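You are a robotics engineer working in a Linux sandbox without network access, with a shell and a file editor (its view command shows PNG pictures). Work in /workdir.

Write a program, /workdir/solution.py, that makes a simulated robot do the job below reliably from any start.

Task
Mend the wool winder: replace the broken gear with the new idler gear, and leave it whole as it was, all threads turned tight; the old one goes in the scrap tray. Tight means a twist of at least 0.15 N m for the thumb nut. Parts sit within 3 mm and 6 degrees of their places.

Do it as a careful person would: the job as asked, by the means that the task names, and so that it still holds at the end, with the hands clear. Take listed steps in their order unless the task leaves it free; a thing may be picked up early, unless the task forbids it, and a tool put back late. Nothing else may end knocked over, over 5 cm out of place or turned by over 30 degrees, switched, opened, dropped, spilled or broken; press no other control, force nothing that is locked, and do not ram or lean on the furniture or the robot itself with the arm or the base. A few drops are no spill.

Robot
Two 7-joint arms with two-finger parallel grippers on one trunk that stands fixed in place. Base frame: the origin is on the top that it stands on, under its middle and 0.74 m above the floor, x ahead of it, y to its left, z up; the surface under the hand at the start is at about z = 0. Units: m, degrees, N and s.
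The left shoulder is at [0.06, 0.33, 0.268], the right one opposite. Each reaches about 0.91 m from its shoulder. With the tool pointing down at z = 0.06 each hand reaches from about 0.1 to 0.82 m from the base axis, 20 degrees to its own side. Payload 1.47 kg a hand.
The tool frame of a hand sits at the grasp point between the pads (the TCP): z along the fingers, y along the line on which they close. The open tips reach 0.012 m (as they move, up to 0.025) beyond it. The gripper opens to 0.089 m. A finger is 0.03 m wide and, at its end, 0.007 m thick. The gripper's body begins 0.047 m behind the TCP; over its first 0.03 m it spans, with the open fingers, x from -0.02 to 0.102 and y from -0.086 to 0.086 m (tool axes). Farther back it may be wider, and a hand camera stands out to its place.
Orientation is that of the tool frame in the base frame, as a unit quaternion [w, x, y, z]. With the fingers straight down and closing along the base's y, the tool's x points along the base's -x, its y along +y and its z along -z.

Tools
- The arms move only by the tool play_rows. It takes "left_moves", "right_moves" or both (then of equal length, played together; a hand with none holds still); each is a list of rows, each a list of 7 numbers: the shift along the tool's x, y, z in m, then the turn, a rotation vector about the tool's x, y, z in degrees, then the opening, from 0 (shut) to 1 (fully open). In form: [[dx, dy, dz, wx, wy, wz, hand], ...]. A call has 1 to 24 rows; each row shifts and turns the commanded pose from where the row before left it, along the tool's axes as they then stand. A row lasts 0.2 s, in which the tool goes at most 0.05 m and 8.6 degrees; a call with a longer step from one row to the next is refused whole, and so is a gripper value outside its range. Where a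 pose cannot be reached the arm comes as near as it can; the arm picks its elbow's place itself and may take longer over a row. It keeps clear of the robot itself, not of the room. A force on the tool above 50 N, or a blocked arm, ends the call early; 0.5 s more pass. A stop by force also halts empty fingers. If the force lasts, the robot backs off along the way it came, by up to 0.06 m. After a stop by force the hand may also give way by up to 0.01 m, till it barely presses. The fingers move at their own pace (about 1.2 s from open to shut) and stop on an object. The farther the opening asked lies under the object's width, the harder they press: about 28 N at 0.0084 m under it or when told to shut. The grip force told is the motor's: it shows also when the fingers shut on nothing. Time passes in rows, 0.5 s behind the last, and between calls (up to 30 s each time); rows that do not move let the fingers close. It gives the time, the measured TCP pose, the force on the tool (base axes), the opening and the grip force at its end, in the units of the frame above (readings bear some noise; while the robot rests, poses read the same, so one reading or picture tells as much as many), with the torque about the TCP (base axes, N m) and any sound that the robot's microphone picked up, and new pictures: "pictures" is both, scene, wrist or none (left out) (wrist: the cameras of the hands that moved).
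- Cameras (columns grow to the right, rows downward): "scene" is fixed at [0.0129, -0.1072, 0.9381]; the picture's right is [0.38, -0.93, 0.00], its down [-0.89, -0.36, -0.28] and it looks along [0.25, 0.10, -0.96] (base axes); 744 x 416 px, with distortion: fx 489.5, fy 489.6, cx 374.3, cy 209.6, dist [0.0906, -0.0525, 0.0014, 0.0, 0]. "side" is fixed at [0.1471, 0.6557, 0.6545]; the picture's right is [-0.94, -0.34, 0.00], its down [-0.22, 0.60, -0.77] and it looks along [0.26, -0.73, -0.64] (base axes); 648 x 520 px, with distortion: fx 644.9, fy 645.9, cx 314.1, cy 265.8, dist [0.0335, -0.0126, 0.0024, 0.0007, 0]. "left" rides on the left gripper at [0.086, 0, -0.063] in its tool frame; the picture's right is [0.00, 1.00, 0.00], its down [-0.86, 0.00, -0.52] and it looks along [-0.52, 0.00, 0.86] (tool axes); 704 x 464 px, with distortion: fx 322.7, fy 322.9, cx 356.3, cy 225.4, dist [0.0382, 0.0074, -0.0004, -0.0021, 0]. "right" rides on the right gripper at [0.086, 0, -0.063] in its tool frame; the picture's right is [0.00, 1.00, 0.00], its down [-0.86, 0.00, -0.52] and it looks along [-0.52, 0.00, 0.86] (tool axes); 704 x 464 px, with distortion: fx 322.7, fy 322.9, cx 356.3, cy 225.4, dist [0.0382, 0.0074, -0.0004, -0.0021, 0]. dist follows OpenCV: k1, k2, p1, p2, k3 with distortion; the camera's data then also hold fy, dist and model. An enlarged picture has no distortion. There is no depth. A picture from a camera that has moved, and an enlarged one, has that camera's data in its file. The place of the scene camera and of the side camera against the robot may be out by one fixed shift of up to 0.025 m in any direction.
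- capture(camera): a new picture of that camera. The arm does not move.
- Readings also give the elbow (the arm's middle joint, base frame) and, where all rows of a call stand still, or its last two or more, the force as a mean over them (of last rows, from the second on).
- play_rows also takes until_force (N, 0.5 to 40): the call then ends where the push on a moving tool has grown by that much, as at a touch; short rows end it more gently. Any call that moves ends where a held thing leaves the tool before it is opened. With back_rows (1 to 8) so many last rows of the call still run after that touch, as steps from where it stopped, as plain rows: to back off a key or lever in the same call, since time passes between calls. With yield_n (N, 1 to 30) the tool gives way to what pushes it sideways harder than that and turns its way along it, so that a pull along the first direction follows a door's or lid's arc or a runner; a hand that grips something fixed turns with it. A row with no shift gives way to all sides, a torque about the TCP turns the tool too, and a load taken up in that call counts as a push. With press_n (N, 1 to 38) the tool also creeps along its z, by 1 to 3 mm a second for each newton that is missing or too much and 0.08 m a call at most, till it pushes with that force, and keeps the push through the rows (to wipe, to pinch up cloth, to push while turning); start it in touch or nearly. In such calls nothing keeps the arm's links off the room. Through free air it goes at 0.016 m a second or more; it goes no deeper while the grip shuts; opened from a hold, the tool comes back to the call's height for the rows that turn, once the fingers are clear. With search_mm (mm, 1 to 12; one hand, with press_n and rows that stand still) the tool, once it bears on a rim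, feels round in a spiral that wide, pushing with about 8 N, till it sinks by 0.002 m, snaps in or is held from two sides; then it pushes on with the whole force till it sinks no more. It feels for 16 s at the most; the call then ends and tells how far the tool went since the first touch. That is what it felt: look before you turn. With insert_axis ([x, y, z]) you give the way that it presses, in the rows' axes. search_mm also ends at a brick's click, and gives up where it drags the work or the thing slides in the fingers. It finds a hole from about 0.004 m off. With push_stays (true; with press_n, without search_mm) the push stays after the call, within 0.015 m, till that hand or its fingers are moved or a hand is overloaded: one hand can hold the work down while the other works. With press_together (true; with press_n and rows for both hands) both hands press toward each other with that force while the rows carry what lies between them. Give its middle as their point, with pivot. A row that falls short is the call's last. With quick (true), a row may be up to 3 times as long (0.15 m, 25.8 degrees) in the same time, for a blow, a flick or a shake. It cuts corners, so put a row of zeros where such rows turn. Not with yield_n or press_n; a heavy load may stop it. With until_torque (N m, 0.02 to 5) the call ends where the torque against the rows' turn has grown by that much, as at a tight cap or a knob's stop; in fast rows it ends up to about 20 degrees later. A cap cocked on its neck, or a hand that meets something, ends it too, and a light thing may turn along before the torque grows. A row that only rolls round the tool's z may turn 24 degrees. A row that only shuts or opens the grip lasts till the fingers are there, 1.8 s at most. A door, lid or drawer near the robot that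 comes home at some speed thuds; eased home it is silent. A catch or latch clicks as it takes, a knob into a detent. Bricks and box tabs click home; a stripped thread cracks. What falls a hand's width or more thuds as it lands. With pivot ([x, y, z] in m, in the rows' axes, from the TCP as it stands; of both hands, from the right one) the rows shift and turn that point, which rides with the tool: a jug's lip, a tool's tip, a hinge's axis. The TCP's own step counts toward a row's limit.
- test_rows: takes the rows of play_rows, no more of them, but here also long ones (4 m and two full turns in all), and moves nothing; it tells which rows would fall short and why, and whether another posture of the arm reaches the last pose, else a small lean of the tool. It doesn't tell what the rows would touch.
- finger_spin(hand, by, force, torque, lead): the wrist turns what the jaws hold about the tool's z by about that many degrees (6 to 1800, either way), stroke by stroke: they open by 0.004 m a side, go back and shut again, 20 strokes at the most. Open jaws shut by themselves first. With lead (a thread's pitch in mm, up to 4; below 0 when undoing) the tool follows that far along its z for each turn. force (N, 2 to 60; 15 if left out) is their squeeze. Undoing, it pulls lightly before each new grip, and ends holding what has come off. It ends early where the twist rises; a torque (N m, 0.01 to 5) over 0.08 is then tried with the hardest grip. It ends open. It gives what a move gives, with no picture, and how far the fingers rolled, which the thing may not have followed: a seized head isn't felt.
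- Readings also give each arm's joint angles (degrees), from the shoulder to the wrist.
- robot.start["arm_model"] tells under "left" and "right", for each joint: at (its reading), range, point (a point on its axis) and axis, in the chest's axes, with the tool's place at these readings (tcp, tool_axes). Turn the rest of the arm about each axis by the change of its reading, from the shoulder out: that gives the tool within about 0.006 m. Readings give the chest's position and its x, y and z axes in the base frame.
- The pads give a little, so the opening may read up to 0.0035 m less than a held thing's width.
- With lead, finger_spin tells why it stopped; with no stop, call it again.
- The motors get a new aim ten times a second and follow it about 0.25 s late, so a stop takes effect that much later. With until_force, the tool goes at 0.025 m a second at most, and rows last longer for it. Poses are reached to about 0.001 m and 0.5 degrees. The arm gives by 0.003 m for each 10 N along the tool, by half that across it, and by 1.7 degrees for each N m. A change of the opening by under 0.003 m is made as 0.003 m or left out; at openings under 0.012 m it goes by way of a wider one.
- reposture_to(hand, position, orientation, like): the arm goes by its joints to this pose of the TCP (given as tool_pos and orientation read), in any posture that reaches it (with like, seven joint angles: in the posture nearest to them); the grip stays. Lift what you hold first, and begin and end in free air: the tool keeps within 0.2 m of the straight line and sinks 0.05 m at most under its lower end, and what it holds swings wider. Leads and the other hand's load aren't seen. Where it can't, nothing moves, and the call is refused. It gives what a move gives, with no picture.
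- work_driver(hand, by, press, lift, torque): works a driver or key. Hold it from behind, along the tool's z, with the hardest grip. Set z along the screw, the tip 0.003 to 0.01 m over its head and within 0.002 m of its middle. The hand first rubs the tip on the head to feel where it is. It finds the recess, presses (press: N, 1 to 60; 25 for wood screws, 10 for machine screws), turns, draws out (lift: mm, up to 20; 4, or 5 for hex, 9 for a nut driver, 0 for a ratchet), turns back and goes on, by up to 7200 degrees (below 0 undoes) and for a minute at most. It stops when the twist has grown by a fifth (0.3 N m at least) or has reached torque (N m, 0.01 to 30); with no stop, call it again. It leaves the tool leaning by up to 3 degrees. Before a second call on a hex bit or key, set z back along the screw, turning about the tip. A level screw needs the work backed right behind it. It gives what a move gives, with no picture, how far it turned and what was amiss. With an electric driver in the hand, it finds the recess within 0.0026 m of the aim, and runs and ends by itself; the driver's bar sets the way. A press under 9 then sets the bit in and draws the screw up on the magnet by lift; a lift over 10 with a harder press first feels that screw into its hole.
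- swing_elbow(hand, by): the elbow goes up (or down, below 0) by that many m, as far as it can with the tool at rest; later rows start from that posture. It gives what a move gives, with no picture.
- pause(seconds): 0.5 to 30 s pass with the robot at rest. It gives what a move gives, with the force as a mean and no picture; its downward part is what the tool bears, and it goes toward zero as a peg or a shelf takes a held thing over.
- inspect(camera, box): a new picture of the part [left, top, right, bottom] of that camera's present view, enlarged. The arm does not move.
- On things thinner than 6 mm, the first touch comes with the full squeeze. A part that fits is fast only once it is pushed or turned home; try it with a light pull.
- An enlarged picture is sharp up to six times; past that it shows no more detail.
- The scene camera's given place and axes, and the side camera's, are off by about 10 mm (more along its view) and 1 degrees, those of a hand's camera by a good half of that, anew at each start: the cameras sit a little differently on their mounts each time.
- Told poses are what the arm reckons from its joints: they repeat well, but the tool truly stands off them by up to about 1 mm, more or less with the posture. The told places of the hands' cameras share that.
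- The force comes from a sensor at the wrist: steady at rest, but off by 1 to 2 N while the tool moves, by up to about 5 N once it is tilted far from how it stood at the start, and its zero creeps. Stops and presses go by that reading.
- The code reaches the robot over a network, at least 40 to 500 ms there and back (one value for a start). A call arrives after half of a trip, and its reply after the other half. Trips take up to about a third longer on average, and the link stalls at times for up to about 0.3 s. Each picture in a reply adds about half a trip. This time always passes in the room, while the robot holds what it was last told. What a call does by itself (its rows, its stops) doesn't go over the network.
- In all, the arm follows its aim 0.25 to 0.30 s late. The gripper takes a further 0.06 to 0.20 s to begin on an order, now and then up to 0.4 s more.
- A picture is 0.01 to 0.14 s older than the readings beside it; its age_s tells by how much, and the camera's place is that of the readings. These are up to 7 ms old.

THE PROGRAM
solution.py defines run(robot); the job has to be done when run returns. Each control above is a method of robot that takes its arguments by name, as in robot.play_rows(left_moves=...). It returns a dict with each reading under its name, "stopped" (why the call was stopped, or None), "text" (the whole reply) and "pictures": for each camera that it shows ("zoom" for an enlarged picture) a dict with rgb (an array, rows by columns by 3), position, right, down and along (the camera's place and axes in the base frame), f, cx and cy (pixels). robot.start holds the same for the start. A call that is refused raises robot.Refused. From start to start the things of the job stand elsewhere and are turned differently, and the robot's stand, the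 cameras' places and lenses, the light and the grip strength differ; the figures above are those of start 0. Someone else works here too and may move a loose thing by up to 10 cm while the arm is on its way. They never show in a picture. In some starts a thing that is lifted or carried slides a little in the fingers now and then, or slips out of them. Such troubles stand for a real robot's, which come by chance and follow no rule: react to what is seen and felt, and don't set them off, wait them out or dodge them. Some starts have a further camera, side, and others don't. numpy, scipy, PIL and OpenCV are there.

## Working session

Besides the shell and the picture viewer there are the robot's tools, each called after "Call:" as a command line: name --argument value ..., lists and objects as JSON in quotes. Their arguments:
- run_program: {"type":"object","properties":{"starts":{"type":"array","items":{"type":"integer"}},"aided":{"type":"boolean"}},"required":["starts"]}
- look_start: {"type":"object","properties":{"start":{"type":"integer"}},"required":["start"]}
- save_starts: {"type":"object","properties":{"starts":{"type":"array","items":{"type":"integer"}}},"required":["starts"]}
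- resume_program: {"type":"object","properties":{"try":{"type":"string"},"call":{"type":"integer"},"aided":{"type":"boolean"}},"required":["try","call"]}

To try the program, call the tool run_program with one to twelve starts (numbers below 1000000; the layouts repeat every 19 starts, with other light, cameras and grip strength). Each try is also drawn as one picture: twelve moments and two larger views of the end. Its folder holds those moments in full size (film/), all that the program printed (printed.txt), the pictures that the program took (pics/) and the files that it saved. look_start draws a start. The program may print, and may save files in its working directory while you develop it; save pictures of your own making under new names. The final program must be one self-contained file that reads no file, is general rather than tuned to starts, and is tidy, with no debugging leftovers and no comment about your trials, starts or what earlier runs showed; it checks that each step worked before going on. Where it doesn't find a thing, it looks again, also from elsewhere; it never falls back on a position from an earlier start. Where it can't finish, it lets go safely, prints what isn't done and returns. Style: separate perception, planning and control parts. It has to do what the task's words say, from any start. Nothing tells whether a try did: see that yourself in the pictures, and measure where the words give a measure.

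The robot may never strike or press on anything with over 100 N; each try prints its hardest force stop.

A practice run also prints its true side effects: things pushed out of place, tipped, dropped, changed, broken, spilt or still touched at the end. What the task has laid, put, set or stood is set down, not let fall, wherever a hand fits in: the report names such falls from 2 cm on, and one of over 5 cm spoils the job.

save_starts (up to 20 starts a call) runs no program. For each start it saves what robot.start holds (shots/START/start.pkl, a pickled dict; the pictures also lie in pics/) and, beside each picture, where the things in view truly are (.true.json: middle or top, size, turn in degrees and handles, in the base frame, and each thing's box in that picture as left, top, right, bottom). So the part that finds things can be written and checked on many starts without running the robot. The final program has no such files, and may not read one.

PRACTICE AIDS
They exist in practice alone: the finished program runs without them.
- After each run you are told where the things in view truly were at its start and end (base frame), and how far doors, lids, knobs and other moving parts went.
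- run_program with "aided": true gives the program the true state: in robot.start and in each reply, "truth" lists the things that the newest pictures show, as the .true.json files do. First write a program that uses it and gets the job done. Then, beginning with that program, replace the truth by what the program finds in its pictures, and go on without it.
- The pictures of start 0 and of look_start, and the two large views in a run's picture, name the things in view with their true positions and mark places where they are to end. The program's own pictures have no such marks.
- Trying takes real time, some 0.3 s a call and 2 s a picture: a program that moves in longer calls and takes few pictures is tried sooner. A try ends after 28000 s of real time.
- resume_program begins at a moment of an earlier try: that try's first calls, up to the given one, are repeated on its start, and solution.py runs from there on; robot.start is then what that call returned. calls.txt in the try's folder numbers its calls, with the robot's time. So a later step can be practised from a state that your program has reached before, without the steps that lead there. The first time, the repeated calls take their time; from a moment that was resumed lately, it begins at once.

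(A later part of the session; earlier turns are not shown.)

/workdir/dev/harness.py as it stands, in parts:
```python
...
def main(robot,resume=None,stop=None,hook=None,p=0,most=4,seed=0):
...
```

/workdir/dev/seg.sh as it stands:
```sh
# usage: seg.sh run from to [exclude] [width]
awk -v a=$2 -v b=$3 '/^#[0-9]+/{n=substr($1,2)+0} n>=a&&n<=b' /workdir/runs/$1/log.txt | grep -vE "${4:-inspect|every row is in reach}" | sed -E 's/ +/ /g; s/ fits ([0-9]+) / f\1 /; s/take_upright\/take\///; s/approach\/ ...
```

```bash
cd /workdir; cat dev/p6_plan.py
```

```text
# ======================================================================================
# Perception: what stands where on the bench
# ======================================================================================

CHART = Grid((-0.15, -0.75), (0.85, 0.75), 0.003)
TALL = 0.28                 # the height that is assumed wherever the bench hasn't been seen


def paint(heights, bodies):
    """Raise the chart's heights to the tops of the bodies, each a shape and its pose."""
    layer = np.zeros(CHART.shape, np.float32)
    corners = [carry(T, piece.corners) for shape, T in bodies for piece in shape.pieces]
    for points in sorted(corners, key=lambda points: points[:, 2].max()):
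        CHART.fill(layer, points, float(points[:, 2].max()))
    return np.maximum(heights, layer)


def tops_of(things):
    return paint(0, [(thing.shape, thing.pose) for thing in things])


def carve(heights, view, winder):
    """Lower the chart's heights to where the view sees bare bench, or the winder's dark base, past each spot."""
    base = view.covered([(BASE.pieces, winder, 0.003)]) & ~view.tints['pale']
    bare = ((view.tints['bench'] | base) & ~view.covered(view.blockers)).astype(np.uint8)
    bare = cv2.erode(cv2.medianBlur(bare, 3), disc(1)).astype(np.float32)
    for z in np.arange(0, TALL, 0.02):
        plan = CHART.points(z)
        rays = plan - view.eye
        cells = (heights > z) & (np.hypot(rays[..., 0], rays[..., 1]) < -rays[..., 2] * 0.85)
        pixels = np.full(CHART.shape + (2,), -9.0)
        pixels[cells] = view.project(plan[cells])
        heights[sample(bare, pixels, cv2.BORDER_CONSTANT) > 0.5] = z


def headroom(heights, points):
    """How far the points could sink before one meets the bench or something on it."""
    return float((points[:, 2] - heights[CHART.index(points)]).min())


class Bench:
    """What is known of the winder, its parts, the tray and the clutter around them."""

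    def __init__(self):
        self.winder = Thing('winder', FRAME, 'any', 360)
        self.tray = Thing('scrap tray', TRAY, 'pale', 90)
        self.parts = make_parts()
        for part in self.parts[:-1]:
            self.note(part, seated=True)
        self.clutter = np.full(CHART.shape, TALL, np.float32)
        self.bad_spots = []                            # where putting a part down has failed

    def note(self, part, seated):
        """Record that the part has come onto its seat, or off it."""
        part.seated, part.pose = seated, None
        if self.winder.pose is not None:
            part.last_seen = flat(self.winder.pose @ part.seat)
        fitted = [part for part in self.parts if part.seated]
        red = [Placed(part.tinted, part.seat) for part in fitted if part.tint == 'red']
        self.winder.shape = winder_with(fitted)
        self.winder.tint, self.winder.tinted = ('red', Shape(*red)) if red else ('any', self.winder.shape)

    def chart(self, views):
        """Chart the clutter: whatever the views show that is neither bare bench nor a known thing."""
        explained = (self.clutter >= TALL) & (cv2.dilate(paint(0, self.bodies()), disc(4)) > 0)
        for view in views:
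            carve(self.clutter, view, self.winder.pose)
        self.clutter *= cv2.morphologyEx(((self.clutter > 0) & ~explained).astype(np.uint8), cv2.MORPH_OPEN, disc(1))

    def things(self, but=None):
        return [thing for thing in [self.winder, self.tray] + self.parts if thing.pose is not None and thing is not but]

    def bodies(self, but=None):
        return [(TRUNK, np.eye(4))] + [(thing.shape, thing.pose) for thing in self.things(but)]

    def heights(self, margin=0.0, but=None):
        """The height of what stands within the margin of each cell."""
        return cv2.dilate(paint(self.clutter, self.bodies(but)), disc(margin / CHART.cell))

    def was_bare(self, T):
        """Whether the spot was seen free of clutter."""
        return self.clutter[CHART.index(T[:3, 3])] == 0

    def levels(self, part, T):
        """The heights at which a part that is seen at T may truly lie."""
        tops = cv2.dilate(tops_of(self.things(but=part)), disc(8))
        return np.arange(0, min(tops[CHART.index(carry(T, part.shape.middle))], 0.06) + 0.008, 0.016)

    def stands_alone(self, part, T):
        return not self.heights(0.006, but=part)[CHART.index(carry(T, part.shape.skin))].any()

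    def settled(self, part, T, eye):
        """A pose as seen from the eye, corrected so that the part rests on what is under it.

        Narrow rims, and other parts, which it may have pushed away, count only where that fits its height better."""
        if self.on_shaft(part, T):
            return T
        skin, things = carry(T, part.shape.skin), self.things(but=part)
        gaps = []
        for supports, inset in product((things, [thing for thing in things if thing not in self.parts]), (0, 2)):
            tops = cv2.erode(tops_of(supports), disc(inset))[CHART.index(skin)]
            gaps.append((skin[:, 2] - tops * (tops < skin[:, 2] + 0.015)).min())
        gap = min(gaps, key=abs)
        return slid(T, eye, -gap) if gap < 0.02 else T

    def at_rest(self, part, T, view):
        """A freely fitted pose made to rest on something: level, unless the view shows that it leans on a thing."""
        if lean(T) < 20:
            level, others = self.settled(part, levelled(T), view.eye), self.bodies(but=part)
            upright_fit = fit_shape([view], part.shape, level, RESTING, NEAR, others)
            if upright_fit.score > fit_shape([view], part.shape, T, LOOSE, (), others).score - 0.08:
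                return level_at(upright_fit.pose, view.eye, level[2, 3])
            if lean(T) < 4 or self.stands_alone(part, T):
                return level
        return self.settled(part, T, view.eye)

    def on_shaft(self, thing, T):
        if thing not in self.parts:
            return False
        off = inverse(self.winder.pose @ thing.seat) @ T
        return np.linalg.norm(flat(off)) < 0.005 and lean(off) < 12 and off[2, 3] > -0.008

    def neighbours(self, part):
        """The other loose parts close by, the nearest first."""
        def apart(other):
            middles = [carry(thing.pose, thing.shape.middle)[:2] for thing in (part, other)]
            return distance(*middles) - part.shape.radius - other.shape.radius

        loose = [other for other in self.things(but=part) if other in self.parts]
        return sorted((other for other in loose if apart(other) < 0.05), key=apart)

    def in_tray(self, part):
        if part.pose is None or self.tray.pose is None:
            return False
        middle = carry(inverse(self.tray.pose) @ part.pose, part.shape.middle)
        return np.abs(middle[:2]).max() < 0.03 and middle[2] < 0.018


# ======================================================================================
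# Planning: grasps, places to put things, and routes
# ======================================================================================

Choice = namedtuple('Choice', 'hand pose opening penalty detail', defaults=(0.0, None))    # one pose for one tool
Grasp = namedtuple('Grasp', 'pinch side pitch', defaults=(-1, 0))

SPARE_OPENING = 0.016       # how much wider than a part the fingers are as they come down on it,
RELEASE = 0.009             # and as they let it go
TIP_GAP = 0.0015            # how far fingertips stay above what a part lies on
PAD_HALF_WIDTH = 0.016
DRAG_COST = 45
MARGIN_COSTS = ((0.018, 0), (0.012, 1), (0.006, 2), (0.003, 3), (0, 7))     # the less room, the worse


def tool_for(part, T, grasp):
    """The tool's pose for the grasp of the part at T, its fingertips no lower than the part; None if there is none."""
    pinch, side, pitch = grasp
    centre = T @ pinch.frame
    across = side * centre[:3, 1]
    if abs(across[2]) > 0.45:
        return None
    if abs(across[2]) < 0.12 and lean(T) > 0.01:
        across = unit(across * [1, 1, 0])
    down = unit(across * across[2] - UP)
    axes = pose(centre[:3, 3], np.column_stack([np.cross(across, down), across, down])) @ turn('y', pitch)
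    tips = axes @ pose((0, 0, pinch.depth))
    slope = tips[2, 0]
    sunk = (part.shape.bottom(T) + TIP_GAP - tips[2, 3]
            + PAD_HALF_WIDTH * abs(slope) + (pinch.width / 2 + SPARE_OPENING) * abs(across[2]))
    aside = np.clip(sunk / max(abs(slope), 1e-6), 0, 0.01) * np.sign(slope) * (pitch != 0)
    back = max(0.0, sunk - aside * slope) / -tips[2, 2]
    return tips @ pose((aside, 0, -back - fingertip(pinch.width))) if back < 0.8 * pinch.depth else None


def usual_grip(part):
    return tool_for(part, np.eye(4), Grasp(part.pinches[0]))


def best_rest(part, pinch, hold):
    """How a part that is held so is best put on a level top: the cost, and its pose over the origin as it is let go.

    It may be let go leaning, as far as it rights itself. If it can't be stood up at once, it is put on its side."""
    stances = [(turn(pinch.frame[:3, 1], share * part.steady), abs(share)) for share in (0, 0.5, -0.5, 1, -1)]
    stances += [(turn('y', angle) @ inverse(pinch.frame), None) for angle in (90, 180, 270)]
    best = np.inf, None
    for stance, risk in stances:
        stance = part.shape.grounded(stance)
        tool = stance @ inverse(hold)
        if slant(tool) < 66:
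            drop = max(0.0, TIP_GAP - fingers(pinch.width).bottom(tool), 0.013 - HOUSING.bottom(tool))
            cost = (lean(stance) / 5 if risk is None else 1.5 * risk) + drop / 0.003 + slant(tool) / 30
            if drop < 0.015 and cost < best[0]:
                best = cost, raised(stance, drop)
    return best


def ways_to_take(part, T):
    """The grasps of a part at T, each with its cost and tool pose. The cheapest let it be fitted at once."""
    ways = []
    for pinch, side, pitch in product(part.pinches, (-1, 1), (0, 15, -15, 28, -28, 38, -38, 48, -48, 58, -58)):
        grasp = Grasp(pinch, side, pitch)
        tool = tool_for(part, T, grasp)
        if tool is not None and HOUSING.bottom(tool) > 0.012:
            cost = best_rest(part, pinch, inverse(tool) @ T)[0] + slant(tool) / 30 + 2 * (slant(tool) > 12)
            if part.period == 360:
                cost += 2 * (pinch is not part.pinches[0]) + (side > 0)
            ways.append((cost, tool, grasp))
    return sorted(ways, key=lambda way: way[0])


def snag_cost(part, tool):
    """How much the tool's pose is like those in which getting at the part has failed."""
    return sum(8 * (abs(snag[:3, 1] @ tool[:3, 1]) > 0.75) + 3 * (swing(snag, tool) < 14)
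               for snag in part.snags if distance(flat(snag), flat(tool)) < 0.04)


def grasp_choices(bench, hands, part):
    """The ways to pick the loose part up, and nothing else with it; the first hand is preferred."""
    heights = bench.heights(but=part)
    return [Choice(hand, tool, grasp.pinch.width + SPARE_OPENING, cost + snag_cost(part, tool) + 3 * order, grasp)
            for cost, tool, grasp in ways_to_take(part, part.pose) for order, hand in enumerate(hands)
            if headroom(heights, carry(tool, fingers(grasp.pinch.width + 0.002).skin)) > 0]


def way_out(bench, part):
    """The level shift that gives a part that is hemmed in the most room."""
    skin = carry(raised(part.pose, 0.003), part.shape.skin)
    solid, *near = (bench.heights(margin, but=part) for margin in (0, 0.009, 0.018, 0.027))

    def overlap(heights, shift):
        return np.mean(skin[:, 2] < heights[CHART.index(skin + shift)])

    def cost(shift):
        return (10 * max(overlap(solid, shift * share) for share in (0.25, 0.5, 0.75, 1))
                + sum(overlap(heights, shift) for heights in near) + 2 * np.linalg.norm(shift))

    shifts = [turn('z', yaw)[:3, 0] * length for yaw in range(0, 360, 15) for length in (0.015, 0.03, 0.05)]
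    return min(shifts, key=cost)


def drag_choices(bench, hands, part):
    """The ways to set shut fingertips on top of the part and draw it into the open; any fair grasp is better."""
    skin = carry(part.pose, part.shape.skin)
    crest = skin[skin[:, 2] > skin[:, 2].max() - 0.002]
    top = np.append(crest[:, :2].mean(axis=0), crest[:, 2].max())
    heights, shift, choices = bench.heights(but=part), way_out(bench, part), []
    for yaw, (pitch, aside) in product(range(0, 360, 20), ((0, 0), (0, 10), (0, -10), (25, 15), (45, 15), (-25, -15))):
        tool = pointing_down(top, yaw, pitch) @ pose((aside * MM, 0, -fingertip(0)))
        if all(headroom(heights, carry(tool, gripper_skin(0)) + shift * share) > 0 for share in (0.5, 1)):
            cost = DRAG_COST + abs(aside) / 5 + abs(pitch) / 15 + snag_cost(part, tool)
            choices += [Choice(hand, tool, 0.0, cost + 3 * order, shift) for order, hand in enumerate(hands)]
    return choices


def spot_choices(bench, hand, worker):
    """The ways to put the held part down clear of everything and of the work to come, handy for the worker."""
    part = hand.load
    _, rest = best_rest(part, hand.pinch, hand.hold)
    if rest is None:
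        return []
    sites = [carry(bench.winder.pose, (x * MM, 0, 0))[:2] for x in (SPINDLE_X, 0, DRIVE_X, 100)]
    sites += [flat(thing.pose) for thing in bench.things(but=bench.winder)] + bench.bad_spots
    plan = CHART.points(0.0)
    from_work = np.min([np.linalg.norm(plan[..., :2] - site, axis=2) for site in sites], axis=0)
    from_any, from_tall = (ndimage.distance_transform_edt(bench.heights() <= z) * CHART.cell for z in (0, 0.14))
    room = np.minimum(from_any, from_work - (0.11 if part.shape.corners[:, 2].max() > 0.05 else 0.05))
    places = plan[::4, ::4][room[::4, ::4] > 0.015]
    effort = np.array([distance(place[:2], flat(bench.winder.pose)) / 0.1 + worker.strain_over(place[:2])
                       + (hand is not worker) * min(hand.strain_over(place[:2]), 5) for place in places])
    effort += np.maximum(0, 0.17 - from_tall[CHART.index(places)]) / 0.04
    bearings = np.degrees(np.arctan2(*(places - worker.shoulder).T[1::-1]))
    lying = lean(rest) > 45
    next_ways = ways_to_take(part, rest if lying else part.shape.grounded(levelled(rest)))[:12]
    choices = []
    for yaw in range(0, 360, 45):
        spin = twist(hand.tool) - twist(rest @ inverse(hand.hold)) + yaw
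        stance = turn('z', spin) @ rest
        spare = room[CHART.index(places[:, None] + carry(stance, part.shape.skin[::7]))].min(axis=1)
        later = np.min([cost + (wrap(twist(tool) + spin - bearings - 180) / 130) ** 4 for cost, tool, _ in next_ways],
                       axis=0, initial=50)
        cost = effort + later + abs(wrap(yaw)) / 180 - np.minimum(spare, 0.13 if lying else 0.045) / 0.012
        cost[spare < 0.008] = np.inf
        choices += [Choice(hand, shifted(stance, places[i]) @ inverse(hand.hold), hand.pinch.width + RELEASE, cost[i])
                    for i in np.argsort(cost)[:120]]
    return choices


def tray_choices(bench, hand):
    """The ways to put the held gear in the tray: flat, or aslant if the tray is too near to the shoulder for that."""
    tray = bench.tray.pose
    hinge = np.cross(UP, unit([*(flat(tray) - hand.shoulder[:2]), 0]))
    choices = []
    for angle, yaw in product((0, 8, 15, 22), range(0, 360, 15)):
        gear = shifted(hand.load.shape.grounded(turn(hinge, angle) @ turn('z', yaw)), [*flat(tray), TRAY_FLOOR])
        choices.append(Choice(hand, gear @ inverse(hand.hold), hand.pinch.width + RELEASE, angle / 5))
    return choices


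def seat_choices(bench, hand):
    """The ways to put the held part on its seat; the camera is best over the crank's end of the winder."""
    winder = bench.winder.pose
    choices = []
    for seat in hand.load.twins(hand.load.seat):
        tool = winder @ seat @ inverse(hand.hold)
        askew = abs(wrap(twist(tool) - heading(winder) - 180))
        choices.append(Choice(hand, tool, hand.pinch.width + RELEASE, askew / 3, seat))
    return choices


@cache
def gripper_skin(opening):
    return np.vstack([fingers(opening).skin, HOUSING.skin])


def rank(bench, choices, but=None):
    """Those of the choices that leave the gripper room, the best first."""
    charts = [(bench.heights(margin, but), cost) for margin, cost in MARGIN_COSTS]
    ranked = []
    for choice in choices:
        cost = choice.penalty + choice.hand.strain(choice.pose)
        if cost < np.inf and HOUSING.bottom(choice.pose) > 0.012:
            points = carry(choice.pose, gripper_skin(round(choice.opening, 3)))
            ranked.append((cost + next((c for heights, c in charts if headroom(heights, points) > 0), np.inf), choice))
    return [choice for cost, choice in sorted(ranked, key=lambda pair: pair[0]) if cost < np.inf]


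def alike(a, b):
    return a.hand is b.hand and distance(a.pose[:3, 3], b.pose[:3, 3]) < 0.04 and swing(a.pose, b.pose) < 14


def plan_routes(bench, hand, goal):
    """Ways to the goal, the lowest first. Each lists its corners: straight up, across on the level, straight down."""
    start = hand.tool
    skin = gripper_skin(round(max(hand.width, hand.opening), 3))
    if hand.load:
        skin = np.vstack([skin, carry(hand.hold, hand.load.shape.skin)])
    heights = bench.heights(margin=0.009)
    level = max(start[2, 3], goal[2, 3])
    first, last = (raised(T, level - T[2, 3]) for T in (start, goal))
    across = np.cross(UP, unit(last[:3, 3] - first[:3, 3]))
    halfway = hand.trail(first, last, count=2)[0]
    detours = [[], [pose(first[:3, 3], last[:3, :3])], [pose(last[:3, 3], first[:3, :3])]]
    detours += [[shifted(halfway, across * side)] for side in (0.08, -0.08, 0.16, -0.16)]
    routes = []
    for detour in detours:
        corners = [first] + detour + [last]
        legs = list(zip(corners, corners[1:]))
        poses = [T for a, b in legs for T in hand.trail(a, b, step=0.01, sweep=5)]
        rise = max(0.0, 0.008 - min(headroom(heights, carry(T, skin)) for T in poses))
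        cost = rise + 0.2 * sum(distance(flat(a), flat(b)) for a, b in legs) + 0.005 * len(detour)
        if level + rise < 0.5 and all(abs(hand.wrist_turn(T)) < 172 for T in detour):
            routes.append((cost, [raised(T, rise) for T in corners] + [goal]))
    return [route for _, route in sorted(routes, key=lambda pair: pair[0])]
```

```bash
cd /workdir; cat dev/p7_control.py
```

```text
# ======================================================================================
# Control: one hand's moves, its touch and its camera
# ======================================================================================

class Setback(Exception):
    """A step didn't work out; it may be tried again."""


class OutOfReach(Setback):
    """No hand can get to any of the poses that would do."""


class Link:
    """The robot, and its newest readings."""

    def __init__(self, robot):
        self.robot, self.reply = robot, robot.start

    def ask(self, control, **arguments):
        try:
            return getattr(self.robot, control)(**arguments)
        except self.robot.Refused as refusal:
            raise Setback(f'the robot refused {control}: {refusal}') from None

    def act(self, control, **arguments):
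        self.reply = self.ask(control, **arguments)
        return self.reply

    def heard(self, sound):
        return any('heard' in line and sound in line for line in self.reply['text'].splitlines())


MOST_ROWS, STEP, SWEEP = 24, 0.04, 8.4                 # rows in a call; shift and turn in a row
WRIST_RANGE = 160
CLEAR_HEIGHT = 0.40
SQUEEZE = 0.010                                        # how far under a thing's width the fingers are told to go
STIFFNESS = np.array([6700.0, 6700.0, 3300.0])         # of the arm, in N/m


class Hand:
    def __init__(self, link, side):
        self.link, self.side = link, side
        self.outward = 1 if side == 'left' else -1
        start = link.robot.start
        self.shoulder = np.add(start['arm_model'][side]['point'][1], start['chest position'])
        self.mount = Mount()
        self.lens = View(start['pictures'][side], self.mount)
        self.camera = inverse(self.tool) @ self.lens.told
        self.calibrated = False
        self.opening = self.width
        self.zero = np.zeros(6)
        self.load = None                               # the part in the fingers,
        self.pinch = None                              # where they have it,
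        self.hold = None                               # and its pose in the tool's frame
        self.held_width = None

    # ---- readings

    def read(self, name):
        return self.link.reply[f'{self.side}_{name}']

    @property
    def tool(self):
        w, x, y, z = self.read('orientation')
        return pose(self.read('tool_pos'), Rotation.from_quat([x, y, z, w]).as_matrix())

    @property
    def width(self):
        return self.read('grip_width')

    @property
    def wrench(self):
        """Force and torque on the tool since it was last tared."""
        return np.concatenate([self.read('ft_force'), self.read('torque')]) - self.zero

    def tare(self):
        self.zero = self.zero + self.wrench

    # ---- reach

    def _wrist(self, T):
        return T[:3, 3] - 0.15 * T[:3, 2] - self.shoulder

    def _bearing(self, T):
        x, y, _ = self._wrist(T)
        return np.degrees(np.arctan2(y, x))

    def wrist_turn(self, T):
        """About how far the last joint stands from the middle of its range at that pose."""
        return wrap(twist(T) - self._bearing(T) - 180)

    def strain(self, T):
        """How awkward the pose is for the arm: 0 at ease, without end if out of the question."""
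        arm = self._wrist(T)[:2]
        span, wrist = np.hypot(*arm), abs(self.wrist_turn(T))
        if wrist > WRIST_RANGE or not 0.17 < span < 0.68:
            return np.inf
        from_trunk = np.hypot(*(self.shoulder[:2] + arm * np.clip(-self.shoulder[:2] @ arm / span ** 2, 0, 1)))
        gripper = np.array([self.shoulder[:2] + arm, flat(T @ self.camera)])
        from_other_arm = np.hypot(*(gripper - self.shoulder[:2] * [1, -1]).T).min()
        return ((wrist / WRIST_RANGE) ** 4 + max(0, 0.27 - span, span - 0.58) / 0.04
                + max(0, 0.12 - from_trunk) / 0.006 + max(0, 0.23 - from_other_arm) / 0.015)

    def facing(self, point, wrist):
        """The tool's yaw over the point with the last joint about so far from the middle of its range."""
        return -self.outward * wrist - self.wrist_turn(pointing_down(point, 0))

    def strain_over(self, place):
        point = (*place, 0.0)
        return self.strain(pointing_down(point, self.facing(point, 90)))

    def reaches(self, *goals):
        """Whether the arm can go through these poses."""
        legs = list(zip((self.tool,) + goals, goals))
        stride = max(1.0, sum(len(self.trail(a, b)) for a, b in legs) / (MOST_ROWS - len(legs)))
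        poses = [self.tool] + [T for a, b in legs for T in self.trail(a, b, STEP * stride, SWEEP * stride)]
        reply = self.link.ask('test_rows', **{f'{self.side}_moves': self.rows_along(poses)})
        return 'every row is in reach' in reply['text']

    # ---- rows

    def trail(self, start, goal, step=STEP, sweep=SWEEP, count=None):
        """Evenly spaced poses after start up to goal; the wrist turns the way that its range allows."""
        spin = self.wrist_turn(goal) - self.wrist_turn(start) + wrap(self._bearing(goal) - self._bearing(start))
        if abs(wrap(spin)) < 25:
            spin = wrap(spin)
        rest = difference(start, pose(goal[:3, 3], (turn('z', -spin) @ goal)[:3, :3]))
        count = count or int(np.ceil(max(np.linalg.norm(rest[:3]) / step,
                                         (abs(spin) + np.linalg.norm(rest[3:])) / sweep, 1)))
        return [nudged(nudged(start, rest * share), [0, 0, 0, 0, 0, spin * share])
                for share in np.arange(1, count + 1) / count]

    def row(self, step=(0,) * 6):
        return [float(v) for v in step] + [float(np.clip(self.opening / FULL_OPENING, 0, 1))]

    def still(self, count=2):
        return [self.row()] * count

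    def rows_along(self, poses):
        return [self.row(difference(np.eye(4), inverse(a) @ b)) for a, b in zip(poses, poses[1:])]

    def rows_to(self, *goals, step=STEP):
        """Rows from the measured pose through the goals, with a halt at each."""
        rows, here = [], self.tool
        for goal in goals:
            change = difference(here, goal)
            if goal is goals[-1] or np.linalg.norm(change[:3]) > 0.002 or np.linalg.norm(change[3:]) > 1:
                rows += self.rows_along([here] + self.trail(here, goal, step)) + self.still(1)
                here = goal
        return rows

    def rows_by(self, shift, step=STEP):
        """Rows that shift the commanded pose, in base axes."""
        count = max(1, int(np.ceil(np.linalg.norm(shift) / step)))
        return [self.row([*(self.tool[:3, :3].T @ shift / count), 0, 0, 0]) for _ in range(count)]

    def rows_rolling(self, degrees, step=23):
        count = max(1, int(np.ceil(abs(degrees) / step)))
        return [self.row([0, 0, 0, 0, 0, degrees / count])] * count

    def rows_opening(self, opening):
        self.opening = min(opening, FULL_OPENING)
        return self.still(1)

    # ---- moves

    def play(self, rows, **options):
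        """Play the rows as far as the arm reaches; tell whether something stopped them. A lost load is a setback."""
        for first in range(0, len(rows), MOST_ROWS):
            reply = self.link.act('play_rows', **{f'{self.side}_moves': rows[first:first + MOST_ROWS]}, **options)
            if self.load:
                self._check_load()
            if reply['stopped'] or 'out of reach' in reply['text']:
                break
        return bool(reply['stopped'])

    def _check_load(self):
        """The opening tells whether the part is still there, and how far a tapered one has slid."""
        narrowed = self.held_width - self.width
        if narrowed > 0.005:
            raise Setback(f'the {self.forget_load().name} slipped out of the fingers')
        if self.pinch.taper and abs(narrowed) > 0.0005:
            self.hold = self.hold @ pose(-self.pinch.frame[:3, 2] * narrowed / self.pinch.taper)
            self.held_width = self.width

    def go(self, *goals, step=STEP, leeway=0.004, **options):
        """Move through free air to the last of the goals."""
        if self.play(self.rows_to(*goals, step=step), **options):
            raise Setback(f'the {self.side} hand was stopped: {self.link.reply["stopped"]}')
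        miss = difference(self.tool, goals[-1])
        if np.linalg.norm(miss[:3]) > leeway or np.linalg.norm(miss[3:]) > 3:
            raise Setback(f'the {self.side} hand fell short of its goal')

    def lift(self, height, force, step=0.005):
        """Rise by that height unless something resists with that force; tell whether the way was free."""
        return not self.play(self.rows_by(UP * height, step) + self.still(1), until_force=force)

    def feel_down(self, height, beyond=0.005):
        """Sink until the tool meets something, or so far beyond the height; gives how far above that it ends."""
        for _ in range(3):
            self.play(self.rows_by(UP * (height - beyond - self.tool[2, 3]), 0.0012), until_force=3.5)
            if self.tool[2, 3] < height + 0.002:
                break
        return self.tool[2, 3] - height

    def relax(self):
        """Move until the tool bears next to no force."""
        for _ in range(4):
            give = self.wrench[:3] / STIFFNESS
            if np.linalg.norm(give) < 0.0008:
                break
            self.play(self.rows_by(give) + self.still())

    def reposture(self, goal):
        """Rise, and go to a high pose with the elbow up and the wrist unwound."""
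        self.play(self.rows_by(UP * max(0.0, CLEAR_HEIGHT - self.tool[2, 3])))
        x, y, z, w = Rotation.from_matrix(goal[:3, :3]).as_quat()
        like = [-self.outward * self._bearing(goal), -25, 0, 115, 0, 95, self.outward * self.wrist_turn(goal)]
        self.link.act('reposture_to', hand=self.side, position=goal[:3, 3].tolist(), orientation=[w, x, y, z],
                      like=like)

    def raise_elbow(self):
        """Bring the elbow back up, if it has drifted to a side."""
        elbow, wrist = self.read('elbow') - self.shoulder, self._wrist(self.tool)
        if abs(np.cross(UP, unit(wrist * [1, 1, 0])) @ elbow) > 0.07:
            self.link.act('swing_elbow', hand=self.side, by=0.1)

    @property
    def rest(self):
        return pointing_down((0.27, 0.52 * self.outward, CLEAR_HEIGHT), 180)

    # ---- the fingers

    def set_opening(self, opening):
        self.play(self.rows_opening(opening))

    def close_on(self, part, pinch, T):
        """Shut the fingers on the part, which lies at T; they bring it to their middle."""
        self.set_opening(pinch.width - 2 * SQUEEZE)
        if not -0.005 < self.width - pinch.width < 0.003:
            raise Setback(f"the fingers didn't close on the {part.name}")
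        self.load, self.pinch, self.held_width = part, pinch, self.width
        self.hold = inverse(self.tool) @ T
        self.hold[1, 3] -= (self.hold @ pinch.frame)[1, 3]

    @property
    def holds_upright(self):
        return slant(inverse(self.hold)) < 12

    def forget_load(self):
        part, self.load = self.load, None
        part.last_seen = flat(self.tool @ self.hold)
        return part

    def let_go(self):
        """Open the fingers and draw them up."""
        if self.load:
            self.forget_load()
        if self.opening < self.width - 0.002:
            self.play(self.rows_opening(self.width + RELEASE) + self.still(1))
        away = difference(self.tool, backed(self.tool, 0.06))[:3]
        if self.play(self.rows_by(away, 0.005) + self.still(1), until_force=6):
            raise Setback(f'the {self.side} hand is caught')

    # ---- the camera

    def viewpoint(self, point, yaw, pitch, distance):
        """The tool pose from which the camera looks at the point."""
        T = pointing_down((0, 0, 0), yaw, pitch)
        camera = T @ self.camera
        return shifted(T, point - distance * camera[:3, 2] - camera[:3, 3])

    def look(self, points=None, at_load=False):
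        """A new view, enlarged to the points if any are given."""
        if points is None:
            picture = self.link.ask('capture', camera=self.side)['pictures'][self.side]
        else:
            self.lens.told = self.tool @ self.camera
            size = self.lens.size
            pixels = np.clip(self.lens.project(points), 0, size)
            half = size * np.clip((np.ptp(pixels, axis=0) / size).max() * 1.15, 1 / 6, 1) / 2
            middle = np.clip((pixels.min(axis=0) + pixels.max(axis=0)) / 2, half, size - half)
            corners = [int(round(v)) for v in (*(middle - half), *(middle + half))]
            picture = self.link.ask('inspect', camera=self.side, box=corners)['pictures']['zoom']
        blockers = [(fingers(round(self.width, 3)).pieces, self.tool, 0.0 if at_load else 0.001)]
        if self.load and not at_load:
            blockers.append((self.load.shape.pieces, self.tool @ self.hold, 0.004))
        return View(picture, self.mount, blockers)
```

```bash
cd /workdir; cat dev/p8_crew.py
```

```text
# ======================================================================================
# Control: the two hands as a crew that travels over the bench and looks for things
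# ======================================================================================

LOOKOUTS = [(0.25, 0.0), (0.2, 0.18), (0.24, -0.28), (0.42, 0.14), (0.4, -0.2), (0.14, 0.08), (0.14, -0.12),
            (0.3, 0.34), (0.3, -0.42)]
HOVER = 0.06


class Crew:
    """The right hand works on the winder; the left one fetches what the right one can't reach."""

    def __init__(self, robot, bench):
        self.link, self.bench = Link(robot), bench
        self.worker, self.helper = self.hands = Hand(self.link, 'right'), Hand(self.link, 'left')
        self.uncharted = []                            # wide views that aren't in the chart yet
        self.wrists = cycle((100, -60, 20))

    # ---- getting about

    def travel(self, hand, goal, *beyond):
        """Take the hand to the goal if it can get there, and on through the poses beyond; tell whether it went."""
        for route in plan_routes(self.bench, hand, goal)[:3]:
            if hand.reaches(*route, *beyond):
                hand.go(*route, leeway=0.009)
                hand.raise_elbow()
                return True
        return False

    def park(self, hand):
        if distance(hand.tool[:3, 3], hand.rest[:3, 3]) > 0.02 and not self.travel(hand, hand.rest):
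            hand.reposture(hand.rest)

    def approach(self, choices, hover, what, but=None):
        """Bring a hand to a hover over the best of the choices that it can reach; gives that choice."""
        missed = []
        for choice in rank(self.bench, choices, but):
            hand = choice.hand
            if sum(other.hand is hand for other in missed) < 10 and not any(alike(choice, other) for other in missed):
                self.park(self.helper if hand is self.worker else self.worker)
                if not hand.load:
                    hand.opening = choice.opening
                if self.travel(hand, (raised if hand.load else backed)(choice.pose, hover), choice.pose):
                    return choice
                missed.append(choice)
        for hand in {choice.hand for choice in missed}:
            hand.reposture(hand.rest)
        raise OutOfReach(f'no hand can get at {what}')

    def overlook(self, place, wrist, hands):
        """A wide view from high over the place, and the hand that took it."""
        point = np.array([*place, 0.0])
        choices = [Choice(hand, hand.viewpoint(point, hand.facing(point, wrist + off), pitch, 0.46), FULL_OPENING,
                          abs(off) / 40 + abs(pitch - 22) / 10 + 3 * (hand is self.helper))
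                   for hand, off, pitch in product(hands, range(-160, 161, 40), (22, 8, 36))]
        hand = self.approach(choices, 0, 'the lookout').hand
        self.uncharted.append(hand.look())
        return hand, self.uncharted[-1]

    # ---- the first look round

    def survey(self):
        """Find the winder, the tray and the new gear, and chart the rest."""
        self.helper.reposture(self.helper.rest)
        self.worker.reposture(pointing_down((0.33, -0.1, CLEAR_HEIGHT), -30))
        self._find_winder()
        self.calibrate(self.worker)
        wanted = [self.bench.tray, self.bench.parts[-1]]
        for place in LOOKOUTS[1:3]:
            hand, view = self.overlook(place, 100, [self.worker])
            for thing in wanted:
                if thing.pose is None:
                    self.spot(hand, thing, view, place, 0.3)
        for thing in wanted:
            if thing.pose is None:
                self.find(thing)
        self.update_chart()

    def _find_winder(self):
        winder, wrist = self.bench.winder, next(self.wrists)
        for place in LOOKOUTS[:5]:
            _, view = self.overlook(place, wrist, [self.worker])
            T = recognise(view, winder, Search(view, winder, []).candidates(place, 0.3, 3), [], UNCALIBRATED, FAR)
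            if T is not None:
                winder.pose = upright(*flat(T), 0, heading(T))
                return
        raise Setback("the winder isn't in sight")

    def calibrate(self, hand):
        """Learn the true place of the hand's camera from views of the winder from all sides."""
        winder, views = self.bench.winder, []
        middle = carry(winder.pose, (0, 0, 0.04))
        for wrist in (125, 35, -50, -125):
            choices = [Choice(hand, hand.viewpoint(middle, hand.facing(middle, wrist + off), pitch, 0.4 + pitch / 700),
                              FULL_OPENING, abs(off) / 10 + pitch / 3)
                       for off, pitch in product((0, 20, -20), (0, 10, 20, 30))]
            self.approach(choices, 0, 'a view of the winder')
            views.append(hand.look())
        T = fit_mount(views, winder, self.bench.things(but=winder))
        if T is None:
            raise Setback(f"the {hand.side} camera's views of the winder don't agree")
        hand.calibrated = True
        if hand is self.worker:
            winder.pose = T
            self.uncharted += views

    def update_chart(self):
        self.bench.chart(self.uncharted)
        self.uncharted = []

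    # ---- finding one thing

    def identify(self, hand, thing, guess):
        """Look closely whether the thing lies near that pose, a part any way up; its pose, or None."""
        bench, others = self.bench, self.bench.bodies(but=thing)
        least = FAIR_MATCH if bench.was_bare(guess) else thing.likeness
        view = hand.look(surroundings(thing, guess, 0.03))
        if thing not in bench.parts:
            return recognise(view, thing, [guess], others, ON_TOP, FAR[2:], least=least)
        tumbles = Search(view, thing, bench.things(but=thing)).tumbles(carry(guess, thing.shape.middle)[:2])
        guesses = [slid(T, view.eye, z) for T in tumbles for z in bench.levels(thing, T)]
        T = recognise(view, thing, guesses, others, LOOSE, FAR[3:] + NEAR[3:], least=least)
        return None if T is None else bench.at_rest(thing, T, view)

    def spot(self, hand, thing, view, place, span):
        """Search the view for the thing, within the span round the place; tell whether it is found."""
        guesses = Search(view, thing, self.bench.things(but=thing)).candidates(place, span, 6)
        for guess in sorted(guesses, key=self.bench.was_bare, reverse=True)[:3]:
            thing.pose = self.identify(hand, thing, guess)
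            if thing.pose is not None:
                return True
        return False

    def find(self, thing):
        """Look for a lost thing, first where it was last seen, then all over the bench; gives the hand that sees it."""
        near = LOOKOUTS[0] if thing.last_seen is None else thing.last_seen
        for place in [near, near] + sorted(LOOKOUTS, key=lambda place: distance(place, near)):
            try:
                hand, view = self.overlook(place, next(self.wrists), self.hands)
            except OutOfReach:
                continue
            if not hand.calibrated:
                self.calibrate(hand)
                hand, view = self.overlook(place, 100, [hand])
            if self.spot(hand, thing, view, place, 0.25):
                return hand
        raise Setback(f"the {thing.name} isn't in sight")

    def locate(self, thing):
        """Find the thing if it is lost, and look again at the parts round it, which its fall may have pushed."""
        if thing.pose is None:
            hand = self.find(thing)
            for other in self.bench.neighbours(thing):
                T = other.pose
                if not self.confirm(hand, other, T) and other.pose is None:
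                    other.pose = T
            self.update_chart()

    def measure(self, view, thing, T):
        """The pose of a loose thing that should lie at T; None if the view doesn't show it near there."""
        bench = self.bench
        standing = lean(T) < 0.01 and not bench.on_shaft(thing, T)
        least = GOOD_MATCH if standing and thing.shape is NUT else FAIR_MATCH       # it looks much alike upside down
        seen = recognise(view, thing, [T], bench.bodies(but=thing), RESTING if standing else LOOSE, FAR[2:3] + NEAR,
                         least=least)
        if seen is None:
            return None
        if standing and abs(seen[2, 3] - T[2, 3]) < 0.004:
            return level_at(seen, view.eye, T[2, 3])
        return bench.at_rest(thing, seen, view)

    def confirm(self, hand, thing, T):
        """Measure a loose thing from close by, or search round about; tell whether it lies at T as thought."""
        thing.last_seen = flat(T)
        thing.pose = self.measure(hand.look(surroundings(thing, T, 0.012)), thing, T)
        if thing.pose is None and not self.spot(hand, thing, hand.look(), flat(T), 0.13):
            return False
        thing.pose = thing.nearest_twin(thing.pose, T)
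        return much_the_same(thing.pose, T)

    def between_fingers(self, hand, part, T):
        """The pose of the part round which the open fingers have come down. In their shadow its tint may have to do."""
        view = hand.look(surroundings(part, T, 0.012))
        seen = self.measure(view, part, T)
        if seen is not None and much_the_same(seen, T):
            return seen
        if tint_share(view, part, T) < 0.7:
            raise Setback(f'the {part.name} was moved')
        return T

    # ---- looking at the work in hand

    def _view_of_seat(self, part):
        seat = self.bench.winder.pose @ part.seat
        return self.worker.look(np.vstack([surroundings(part, seat, 0.01), carry(seat, ring(0.062, 0, 8))]))

    def sight_winder(self, part):
        """The winder's pose as the working hand sees it from where it is, over the part's seat."""
        winder = self.bench.winder
        fit = fit_shape([self._view_of_seat(part)], winder.shape, winder.pose, STANDING_FAST, NEAR[1:])
        if fit.score < FAIR_MATCH:
            raise Setback("the winder doesn't look as it should")
        return fit.pose

    def sight_load(self, hand):
        """Measure how the held part sits in the fingers, in which it may have slid or swung; tell whether it shows."""
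        part, tool = hand.load, hand.tool
        T = tool @ hand.hold
        view = hand.look(surroundings(part, T, 0.01), at_load=True)
        pivot = T @ hand.pinch.frame
        guesses = [raised(T, -slide * MM) for slide in (0, 4, -4, 8, 12, 16)]
        guesses += [raised(pivot, -2 * MM) @ turn('y', side * angle) @ inverse(hand.pinch.frame)
                    for angle in range(10, 101, 15) for side in (1, -1)]
        T = recognise(view, part, guesses, [], IN_FINGERS, axes=tool[:3, :3])
        if T is not None:
            hand.hold = inverse(tool) @ T
        return T is not None

    def shows_seated(self, part, seat):
        """Whether the part, just let go, is seen on its seat, and turned as it should be."""
        T = part.pose = recognise(self._view_of_seat(part), part, [seat], self.bench.bodies(), ON_SEAT, NEAR[1:])
        return T is not None and distance(T[:3, 3], seat[:3, 3]) < 0.003 and (part.period < 360 or swing(T, seat) < 4)
```

```bash
cd /workdir; cat dev/p9_job.py
```

```text
# ======================================================================================
# Control: clicking parts on, and turning the thumb nut
# ======================================================================================

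STROKE = 90.0               # degrees that the nut is turned between two grips
LEAD = 0.00025              # how far it moves along its thread in a stroke
THREAD = 0.0064             # how far it stands above its seat when the thread begins to take
TIGHT = 0.22                # N m


def ease_on(hand, height):
    """Lower the held part over its shaft, till the tool is at about that height.

    If it catches, it feels round for the shaft, and a gear is turned to and fro until its teeth mesh."""
    part = hand.load
    leeway = 0.004 if part.fixing else 0.002
    hand.play(hand.rows_by(UP * (height + 0.016 - hand.tool[2, 3]), 0.004), until_force=3.5)
    for angle in (0, 4, -8, 12, -16) if part.shape is IDLER else (0,):
        if angle:
            hand.play(hand.rows_by(UP * (height + 0.014 - hand.tool[2, 3])) + hand.rows_rolling(angle) + hand.still(1))
        gap = hand.feel_down(height)
        if gap >= leeway:
            hand.play(hand.still(), press_n=5, search_mm=3)
            gap = hand.feel_down(height)
        if gap < leeway:
            break
    if not -0.004 < gap < leeway:
        raise Setback(f'the {part.name} stops {gap / MM:.0f} mm above its seat')


def click_on(hand):
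    """Push the held part straight down until it snaps on."""
    for _ in range(12):
        hand.play(hand.rows_by(hand.wrench[:3] / STIFFNESS * [1, 1, 0] - UP * 0.0016) + hand.still(2))
        snapped = hand.link.heard('snap')
        if snapped or hand.wrench[2] > 34:
            break
    hand.relax()
    if not snapped:
        raise Setback(f"the {hand.load.name} didn't click on")


class NutRunner:
    """Turns the thumb nut in strokes that are short enough for the fingers to stay clear of the shafts."""

    def __init__(self, hand, nut, seat):
        self.hand, self.seat = hand, seat
        self.grip, self.width = seat @ usual_grip(nut), nut.pinches[0].width

    def _reach_back(self, height, way):
        """Open the fingers and turn back for a stroke that way (1 tightens); gives the rows to the nut's height."""
        hand, start = self.hand, raised(self.grip, height) @ turn('z', -way * STROKE / 2)
        back = wrap(twist(hand.tool) - twist(start))
        hand.play(hand.rows_opening(self.width + 0.01) + hand.rows_rolling(back) + hand.still(1))
        return hand.rows_to(start)

    def _stroke(self, way, pace=23):
        return self.hand.rows_opening(self.width - SQUEEZE) + self.hand.rows_rolling(way * STROKE, pace)

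    def _two_strokes(self, height, way):
        hand = self.hand
        hand.play(self._reach_back(height, way) + self._stroke(way) + hand.rows_opening(self.width + 0.01)
                  + hand.rows_rolling(-way * STROKE) + self._stroke(way) + hand.still(1))
        if hand.width < self.width - 0.005:
            raise Setback("the fingers didn't close on the thumb nut")
        self.grip[:2, 3] += (hand.wrench[:3] / STIFFNESS)[:2]

    def _comes_up(self):
        """Try the nut with a light pull."""
        height = self.hand.tool[2, 3]
        free = self.hand.lift(0.005, force=5, step=0.001)
        if not free:
            self.hand.play(self.hand.rows_by(UP * (height - self.hand.tool[2, 3])))
        return free

    def undo(self, height):
        """Turn the nut back from that height over its seat, until it lifts off its thread in the fingers."""
        for turned in np.arange(0, 1.6 * THREAD, 2 * LEAD):
            self._two_strokes(min(height + turned + LEAD, THREAD), -1)
            if self._comes_up():
                return
        raise Setback("the thumb nut doesn't come off")

    def start(self):
        """Start the held nut, which rests on its stud, on the thread."""
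        hand = self.hand
        nut = hand.tool @ hand.hold
        push = 0.001 + max(0.0, nut[2, 3] - self.seat[2, 3] - THREAD)
        hand.play(hand.rows_to(raised(nut, -push) @ turn('z', -STROKE / 2) @ inverse(hand.hold)))
        if self._comes_up():
            raise Setback("the thumb nut's thread doesn't take")
        hand.forget_load()

    def run_down(self):
        """Run the nut down, briskly until its last turn, then with care until it meets the plate, and tighten it."""
        hand = self.hand
        for height in np.arange(THREAD - LEAD, 6 * LEAD, -2 * LEAD):
            self._two_strokes(height, 1)
        for height in np.arange(4, -12, -1) * LEAD:
            hand.play(self._reach_back(max(height, 0), 1))
            if hand.play(self._stroke(1, pace=5.7), until_torque=0.08) and self._tighten():
                return
        raise Setback("the thumb nut doesn't get tight")

    def _tighten(self):
        """Turn on in small steps till the wrist feels the twist asked and some to spare; tell whether it does."""
        hand, peak = self.hand, 0.0
        for _ in range(3):
            hand.play(self._reach_back(0, 1))
            hand.tare()
            hand.set_opening(self.width - SQUEEZE)
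            for _ in range(10):
                hand.play(hand.rows_rolling(6, 2))
                peak = max(peak, hand.wrench[5])
                if peak >= TIGHT:
                    return True
            if peak < 0.08:
                break
        return peak > 0.18


# ======================================================================================
# The job
# ======================================================================================

SHAFT_TOPS = 0.076          # the height at which a part's underside is clear of the shafts
TRIES = 7


class Job:
    def __init__(self, robot):
        self.bench = Bench()
        self.crew = Crew(robot, self.bench)

    def steps(self):
        cone, crank, nut, plate, broken, new = self.bench.parts
        return ([('look over the bench', self.crew.survey)]
                + [(f'take off the {part.name}', partial(self.lay_aside, part)) for part in (cone, crank, nut, plate)]
                + [('put the broken gear in the scrap tray', partial(self.scrap, broken))]
                + [(f'fit the {part.name}', partial(self.fit, part)) for part in (new, plate, nut, crank, cone)]
                + [('see that the broken gear is still in the tray', partial(self.check_scrap, broken)),
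                   ('take the hands away', self.withdraw)])

    def attempt(self, step):
        """Do a step, trying again after setbacks, every other time with a new grasp; tell whether it got done."""
        for count in range(TRIES):
            try:
                if count:
                    self.back_off(empty_handed=count % 2 == 0)
                step()
                return True
            except (Setback, ValueError, cv2.error) as setback:
                print(f'Setback: {setback}.')
        return False

    def back_off(self, empty_handed):
        """Get the hands up and away from the work; a part that doesn't come along is left where it is."""
        for hand in self.crew.hands:
            if hand.tool[2, 3] < 0.16 and not (hand.load and hand.lift(0.04, force=8)):
                hand.let_go()
            if hand.load:
                self.crew.sight_load(hand)
                if empty_handed:
                    self.set_down(hand)

    def withdraw(self):
        for hand in self.crew.hands:
            self.crew.park(hand)

    def give_up(self):
        """Put down what is held, if need be on the spot, and take the hands away."""
        if not self.attempt(partial(self.back_off, empty_handed=True)):
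            for hand in self.crew.hands:
                if hand.load:
                    height = hand.tool[2, 3] - hand.load.shape.bottom(hand.tool @ hand.hold)
                    self.attempt(partial(self.lower, hand, height, leeway=np.inf))
        self.attempt(self.withdraw)

    # ---- taking hold

    def take(self, part):
        """Get the part into a hand, from wherever it is; gives that hand."""
        for hand in self.crew.hands:
            if hand.load is part:
                return hand
        if not part.seated:
            self.crew.locate(part)
        return self.take_off(part) if part.seated or self.bench.on_shaft(part, part.pose) else self.pick_up(part)

    def come_down(self, hand, tool):
        """Lower the open fingers from a hover round what they are to take."""
        hand.go(backed(tool, hand.tool[2, 3] - tool[2, 3] - 0.01), tool, step=0.005, until_force=4)

    def take_off(self, part):
        """Take a part off its shaft, and lift it clear."""
        bench, hand = self.bench, self.crew.worker
        pinch, grip = part.pinches[0], usual_grip(part)
        seat = bench.winder.pose @ part.seat
        T = seat if part.seated else part.nearest_twin(part.pose, seat)
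        self.crew.approach([Choice(hand, T @ grip, pinch.width + SPARE_OPENING)], HOVER, f'the {part.name}', but=part)
        if part.seated:
            T = seat = self.crew.sight_winder(part) @ part.seat
        elif self.crew.confirm(hand, part, T):
            T = part.pose
        else:
            raise Setback(f'the {part.name} has moved')
        self.come_down(hand, T @ grip)
        bench.note(part, seated=False)
        if part.fixing == 'thread':
            height = T[2, 3] - seat[2, 3]
            NutRunner(hand, part, raised(T, -height)).undo(height)
            T = hand.tool @ inverse(grip)
        hand.close_on(part, pinch, T)
        if not hand.lift(max(0.02, SHAFT_TOPS - T[2, 3]), force=38 if part.fixing == 'click' else 15, step=0.004):
            raise Setback(f"the {part.name} doesn't come off")
        return hand

    def pick_up(self, part, make_room=True):
        """Take a loose part with the hand that is best placed for it.

        If it is hemmed in, it is first dragged into the open, or else the nearest other part is moved away."""
        bench, crew = self.bench, self.crew
        for _ in range(7):
            crew.locate(part)
            choices, T = grasp_choices(bench, crew.hands, part) + drag_choices(bench, crew.hands, part), part.pose
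            try:
                hand, tool, _, _, way = crew.approach(choices, HOVER, f'the {part.name}', but=part)
            except OutOfReach:
                if not (make_room and bench.neighbours(part)):
                    part.lose()
                    raise
                self.set_down(self.pick_up(bench.neighbours(part)[0], make_room=False))
                continue
            if not hand.calibrated:
                crew.calibrate(hand)
            elif crew.confirm(hand, part, T):
                part.snags.append(tool)
                tool = part.pose @ inverse(T) @ tool
                if isinstance(way, Grasp):
                    return self.grasp(hand, part, tool, way)
                self.drag(hand, part, tool, way)
        raise Setback(f"the {part.name} can't be got hold of")

    def grasp(self, hand, part, tool, grasp):
        T, exact = part.pose, tool_for(part, part.pose, grasp)
        self.come_down(hand, tool if exact is None else exact)
        part.lose()
        hand.close_on(part, grasp.pinch, self.crew.between_fingers(hand, part, T))
        if not hand.lift(0.015, force=15):
            raise Setback(f'the {part.name} is caught')
        part.snags.clear()
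        return hand

    def drag(self, hand, part, tool, shift):
        """Press the shut fingertips lightly on the part, and draw it along."""
        part.lose()
        hand.go(backed(tool, 0.012), step=0.005, until_force=4)
        if hand.feel_down(tool[2, 3], beyond=0.008) > -0.006:
            hand.play(hand.rows_by(-UP * 0.0015) + hand.rows_by(shift, 0.004), until_force=12)
        hand.let_go()

    # ---- putting down

    def lower(self, hand, height, leeway=0.012):
        """Lower the held part until it touches, as it should with the tool at about that height, and let go."""
        part = hand.load
        hand.play(hand.rows_by(UP * (height + 0.012 - hand.tool[2, 3]), 0.005), until_force=4)
        if not -0.012 < hand.feel_down(height, beyond=0.014) < leeway:
            self.bench.bad_spots.append(flat(hand.tool @ hand.hold))
            raise Setback(f"the {part.name} didn't meet the surface where it should")
        hand.let_go()

    def set_down(self, hand):
        """Put the held part on a free spot of the bench, and look how it lies there."""
        part = hand.load
        tool = self.crew.approach(spot_choices(self.bench, hand, self.crew.worker), 0.04, 'a free spot').pose
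        self.lower(hand, tool[2, 3] - min(0.0, part.shape.bottom(tool @ hand.hold)))
        T = tool @ hand.hold
        self.crew.confirm(hand, part, raised(T, -part.shape.bottom(T)))

    def lay_aside(self, part):
        self.set_down(self.take(part))
        self.crew.locate(part)

    def scrap(self, gear):
        if not self.is_scrapped(gear):
            self.put_in_tray(self.take_upright(gear))
            if not self.is_scrapped(gear):
                raise Setback("the broken gear isn't seen in the tray")

    def is_scrapped(self, gear):
        if gear.seated or any(hand.load for hand in self.crew.hands):
            return False
        self.crew.locate(self.bench.tray)
        self.crew.locate(gear)
        return self.bench.in_tray(gear)

    def check_scrap(self, gear):
        if self.bench.in_tray(gear):
            hand, _ = self.crew.overlook(flat(self.bench.tray.pose), 100, [self.crew.worker])
            for thing in (self.bench.tray, gear):
                self.crew.confirm(hand, thing, thing.pose)
        self.scrap(gear)

    def put_in_tray(self, hand):
        crew, tray, gear = self.crew, self.bench.tray, hand.load
        crew.locate(tray)
        T = tray.pose
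        tool = crew.approach(tray_choices(self.bench, hand), HOVER, 'the scrap tray').pose
        if not crew.confirm(hand, tray, T):
            raise Setback('the scrap tray was moved')
        tool = shifted(tool, tray.pose[:3, 3] - T[:3, 3])
        hand.go(raised(tool, HOVER - 0.01))
        self.lower(hand, tool[2, 3], leeway=0.008)
        crew.confirm(hand, tray, tray.pose)
        crew.confirm(hand, gear, upright(*flat(tool @ hand.hold), TRAY_FLOOR, heading(tool @ hand.hold)))

    # ---- building the winder up again

    def take_upright(self, part):
        """Get the part into the working hand, under it and the right way up, by way of the bench if need be."""
        for _ in range(5):
            hand = self.take(part)
            if hand is self.crew.worker and hand.holds_upright:
                return hand
            self.set_down(hand)
        raise Setback(f"the {part.name} can't be stood up")

    def fit(self, part):
        bench, crew = self.bench, self.crew
        hand = self.take_upright(part)
        hover = max(0.03, SHAFT_TOPS - part.seat[2, 3])
        place = crew.approach(seat_choices(bench, hand), hover, f"the {part.name}'s seat").detail
        if not (crew.sight_load(hand) and hand.holds_upright):
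            raise Setback(f"the {part.name} isn't seen to sit straight in the fingers")
        winder = crew.sight_winder(part)
        tool = winder @ place @ inverse(hand.hold)
        hand.go(raised(tool, hover - 0.003))
        hand.tare()
        ease_on(hand, tool[2, 3] + {'thread': THREAD, 'click': 0.001, None: 0.0}[part.fixing])
        if part.fixing == 'click':
            click_on(hand)
        elif part.fixing == 'thread':
            runner = NutRunner(hand, part, winder @ part.seat)
            runner.start()
            runner.run_down()
        hand.let_go()
        if not crew.shows_seated(part, winder @ place):
            raise Setback(f"the {part.name} isn't seen on its seat")
        bench.note(part, seated=True)


def run(robot):
    job = Job(robot)
    steps = job.steps()
    for done, (_, step) in enumerate(steps):
        if not job.attempt(step):
            job.give_up()
            print('Not done: ' + '; '.join(name for name, _ in steps[done:]) + '.')
            return
    print('The winder is mended, and the broken gear is in the scrap tray.')
```

```bash
cd /workdir; cat dev/q.sh; cat > solution.py <<'E'
import sys; sys.path.insert(0,'/workdir/dev'); import harness
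def run(robot): harness.main(robot,p=0.2,most=3)
E
```

```text
sh /workdir/dev/seg.sh $1 $2 $3 "inspect|every row is in reach|raise_elbow|capture|cand|/lift|set_down/lower|overlook|come_down|let_go|TRUTH|rank [0-9]+ of 54${4:+|$4}" 300 | python3 -c "
import sys,re
for l in sys.stdin:
    l=re.sub(r' d \[[^]]*\]| F \[[^]]*\] Tz [-0-9.]+| j3 [-0-9]+ j7 [-0-9]+| f\d+ [0-9.]+s| [0-9.]+s$| n \d+','',l.rstrip())
    l=re.sub(r'\([^()]*\|[^()]*\)|(?<=mid )\[[^]]*\]',lambda m:re.sub(r'-?\d+\.\d*',lambda k:str(round(float(k[0]))),m[0]),l)
    print(l[:200])"
```

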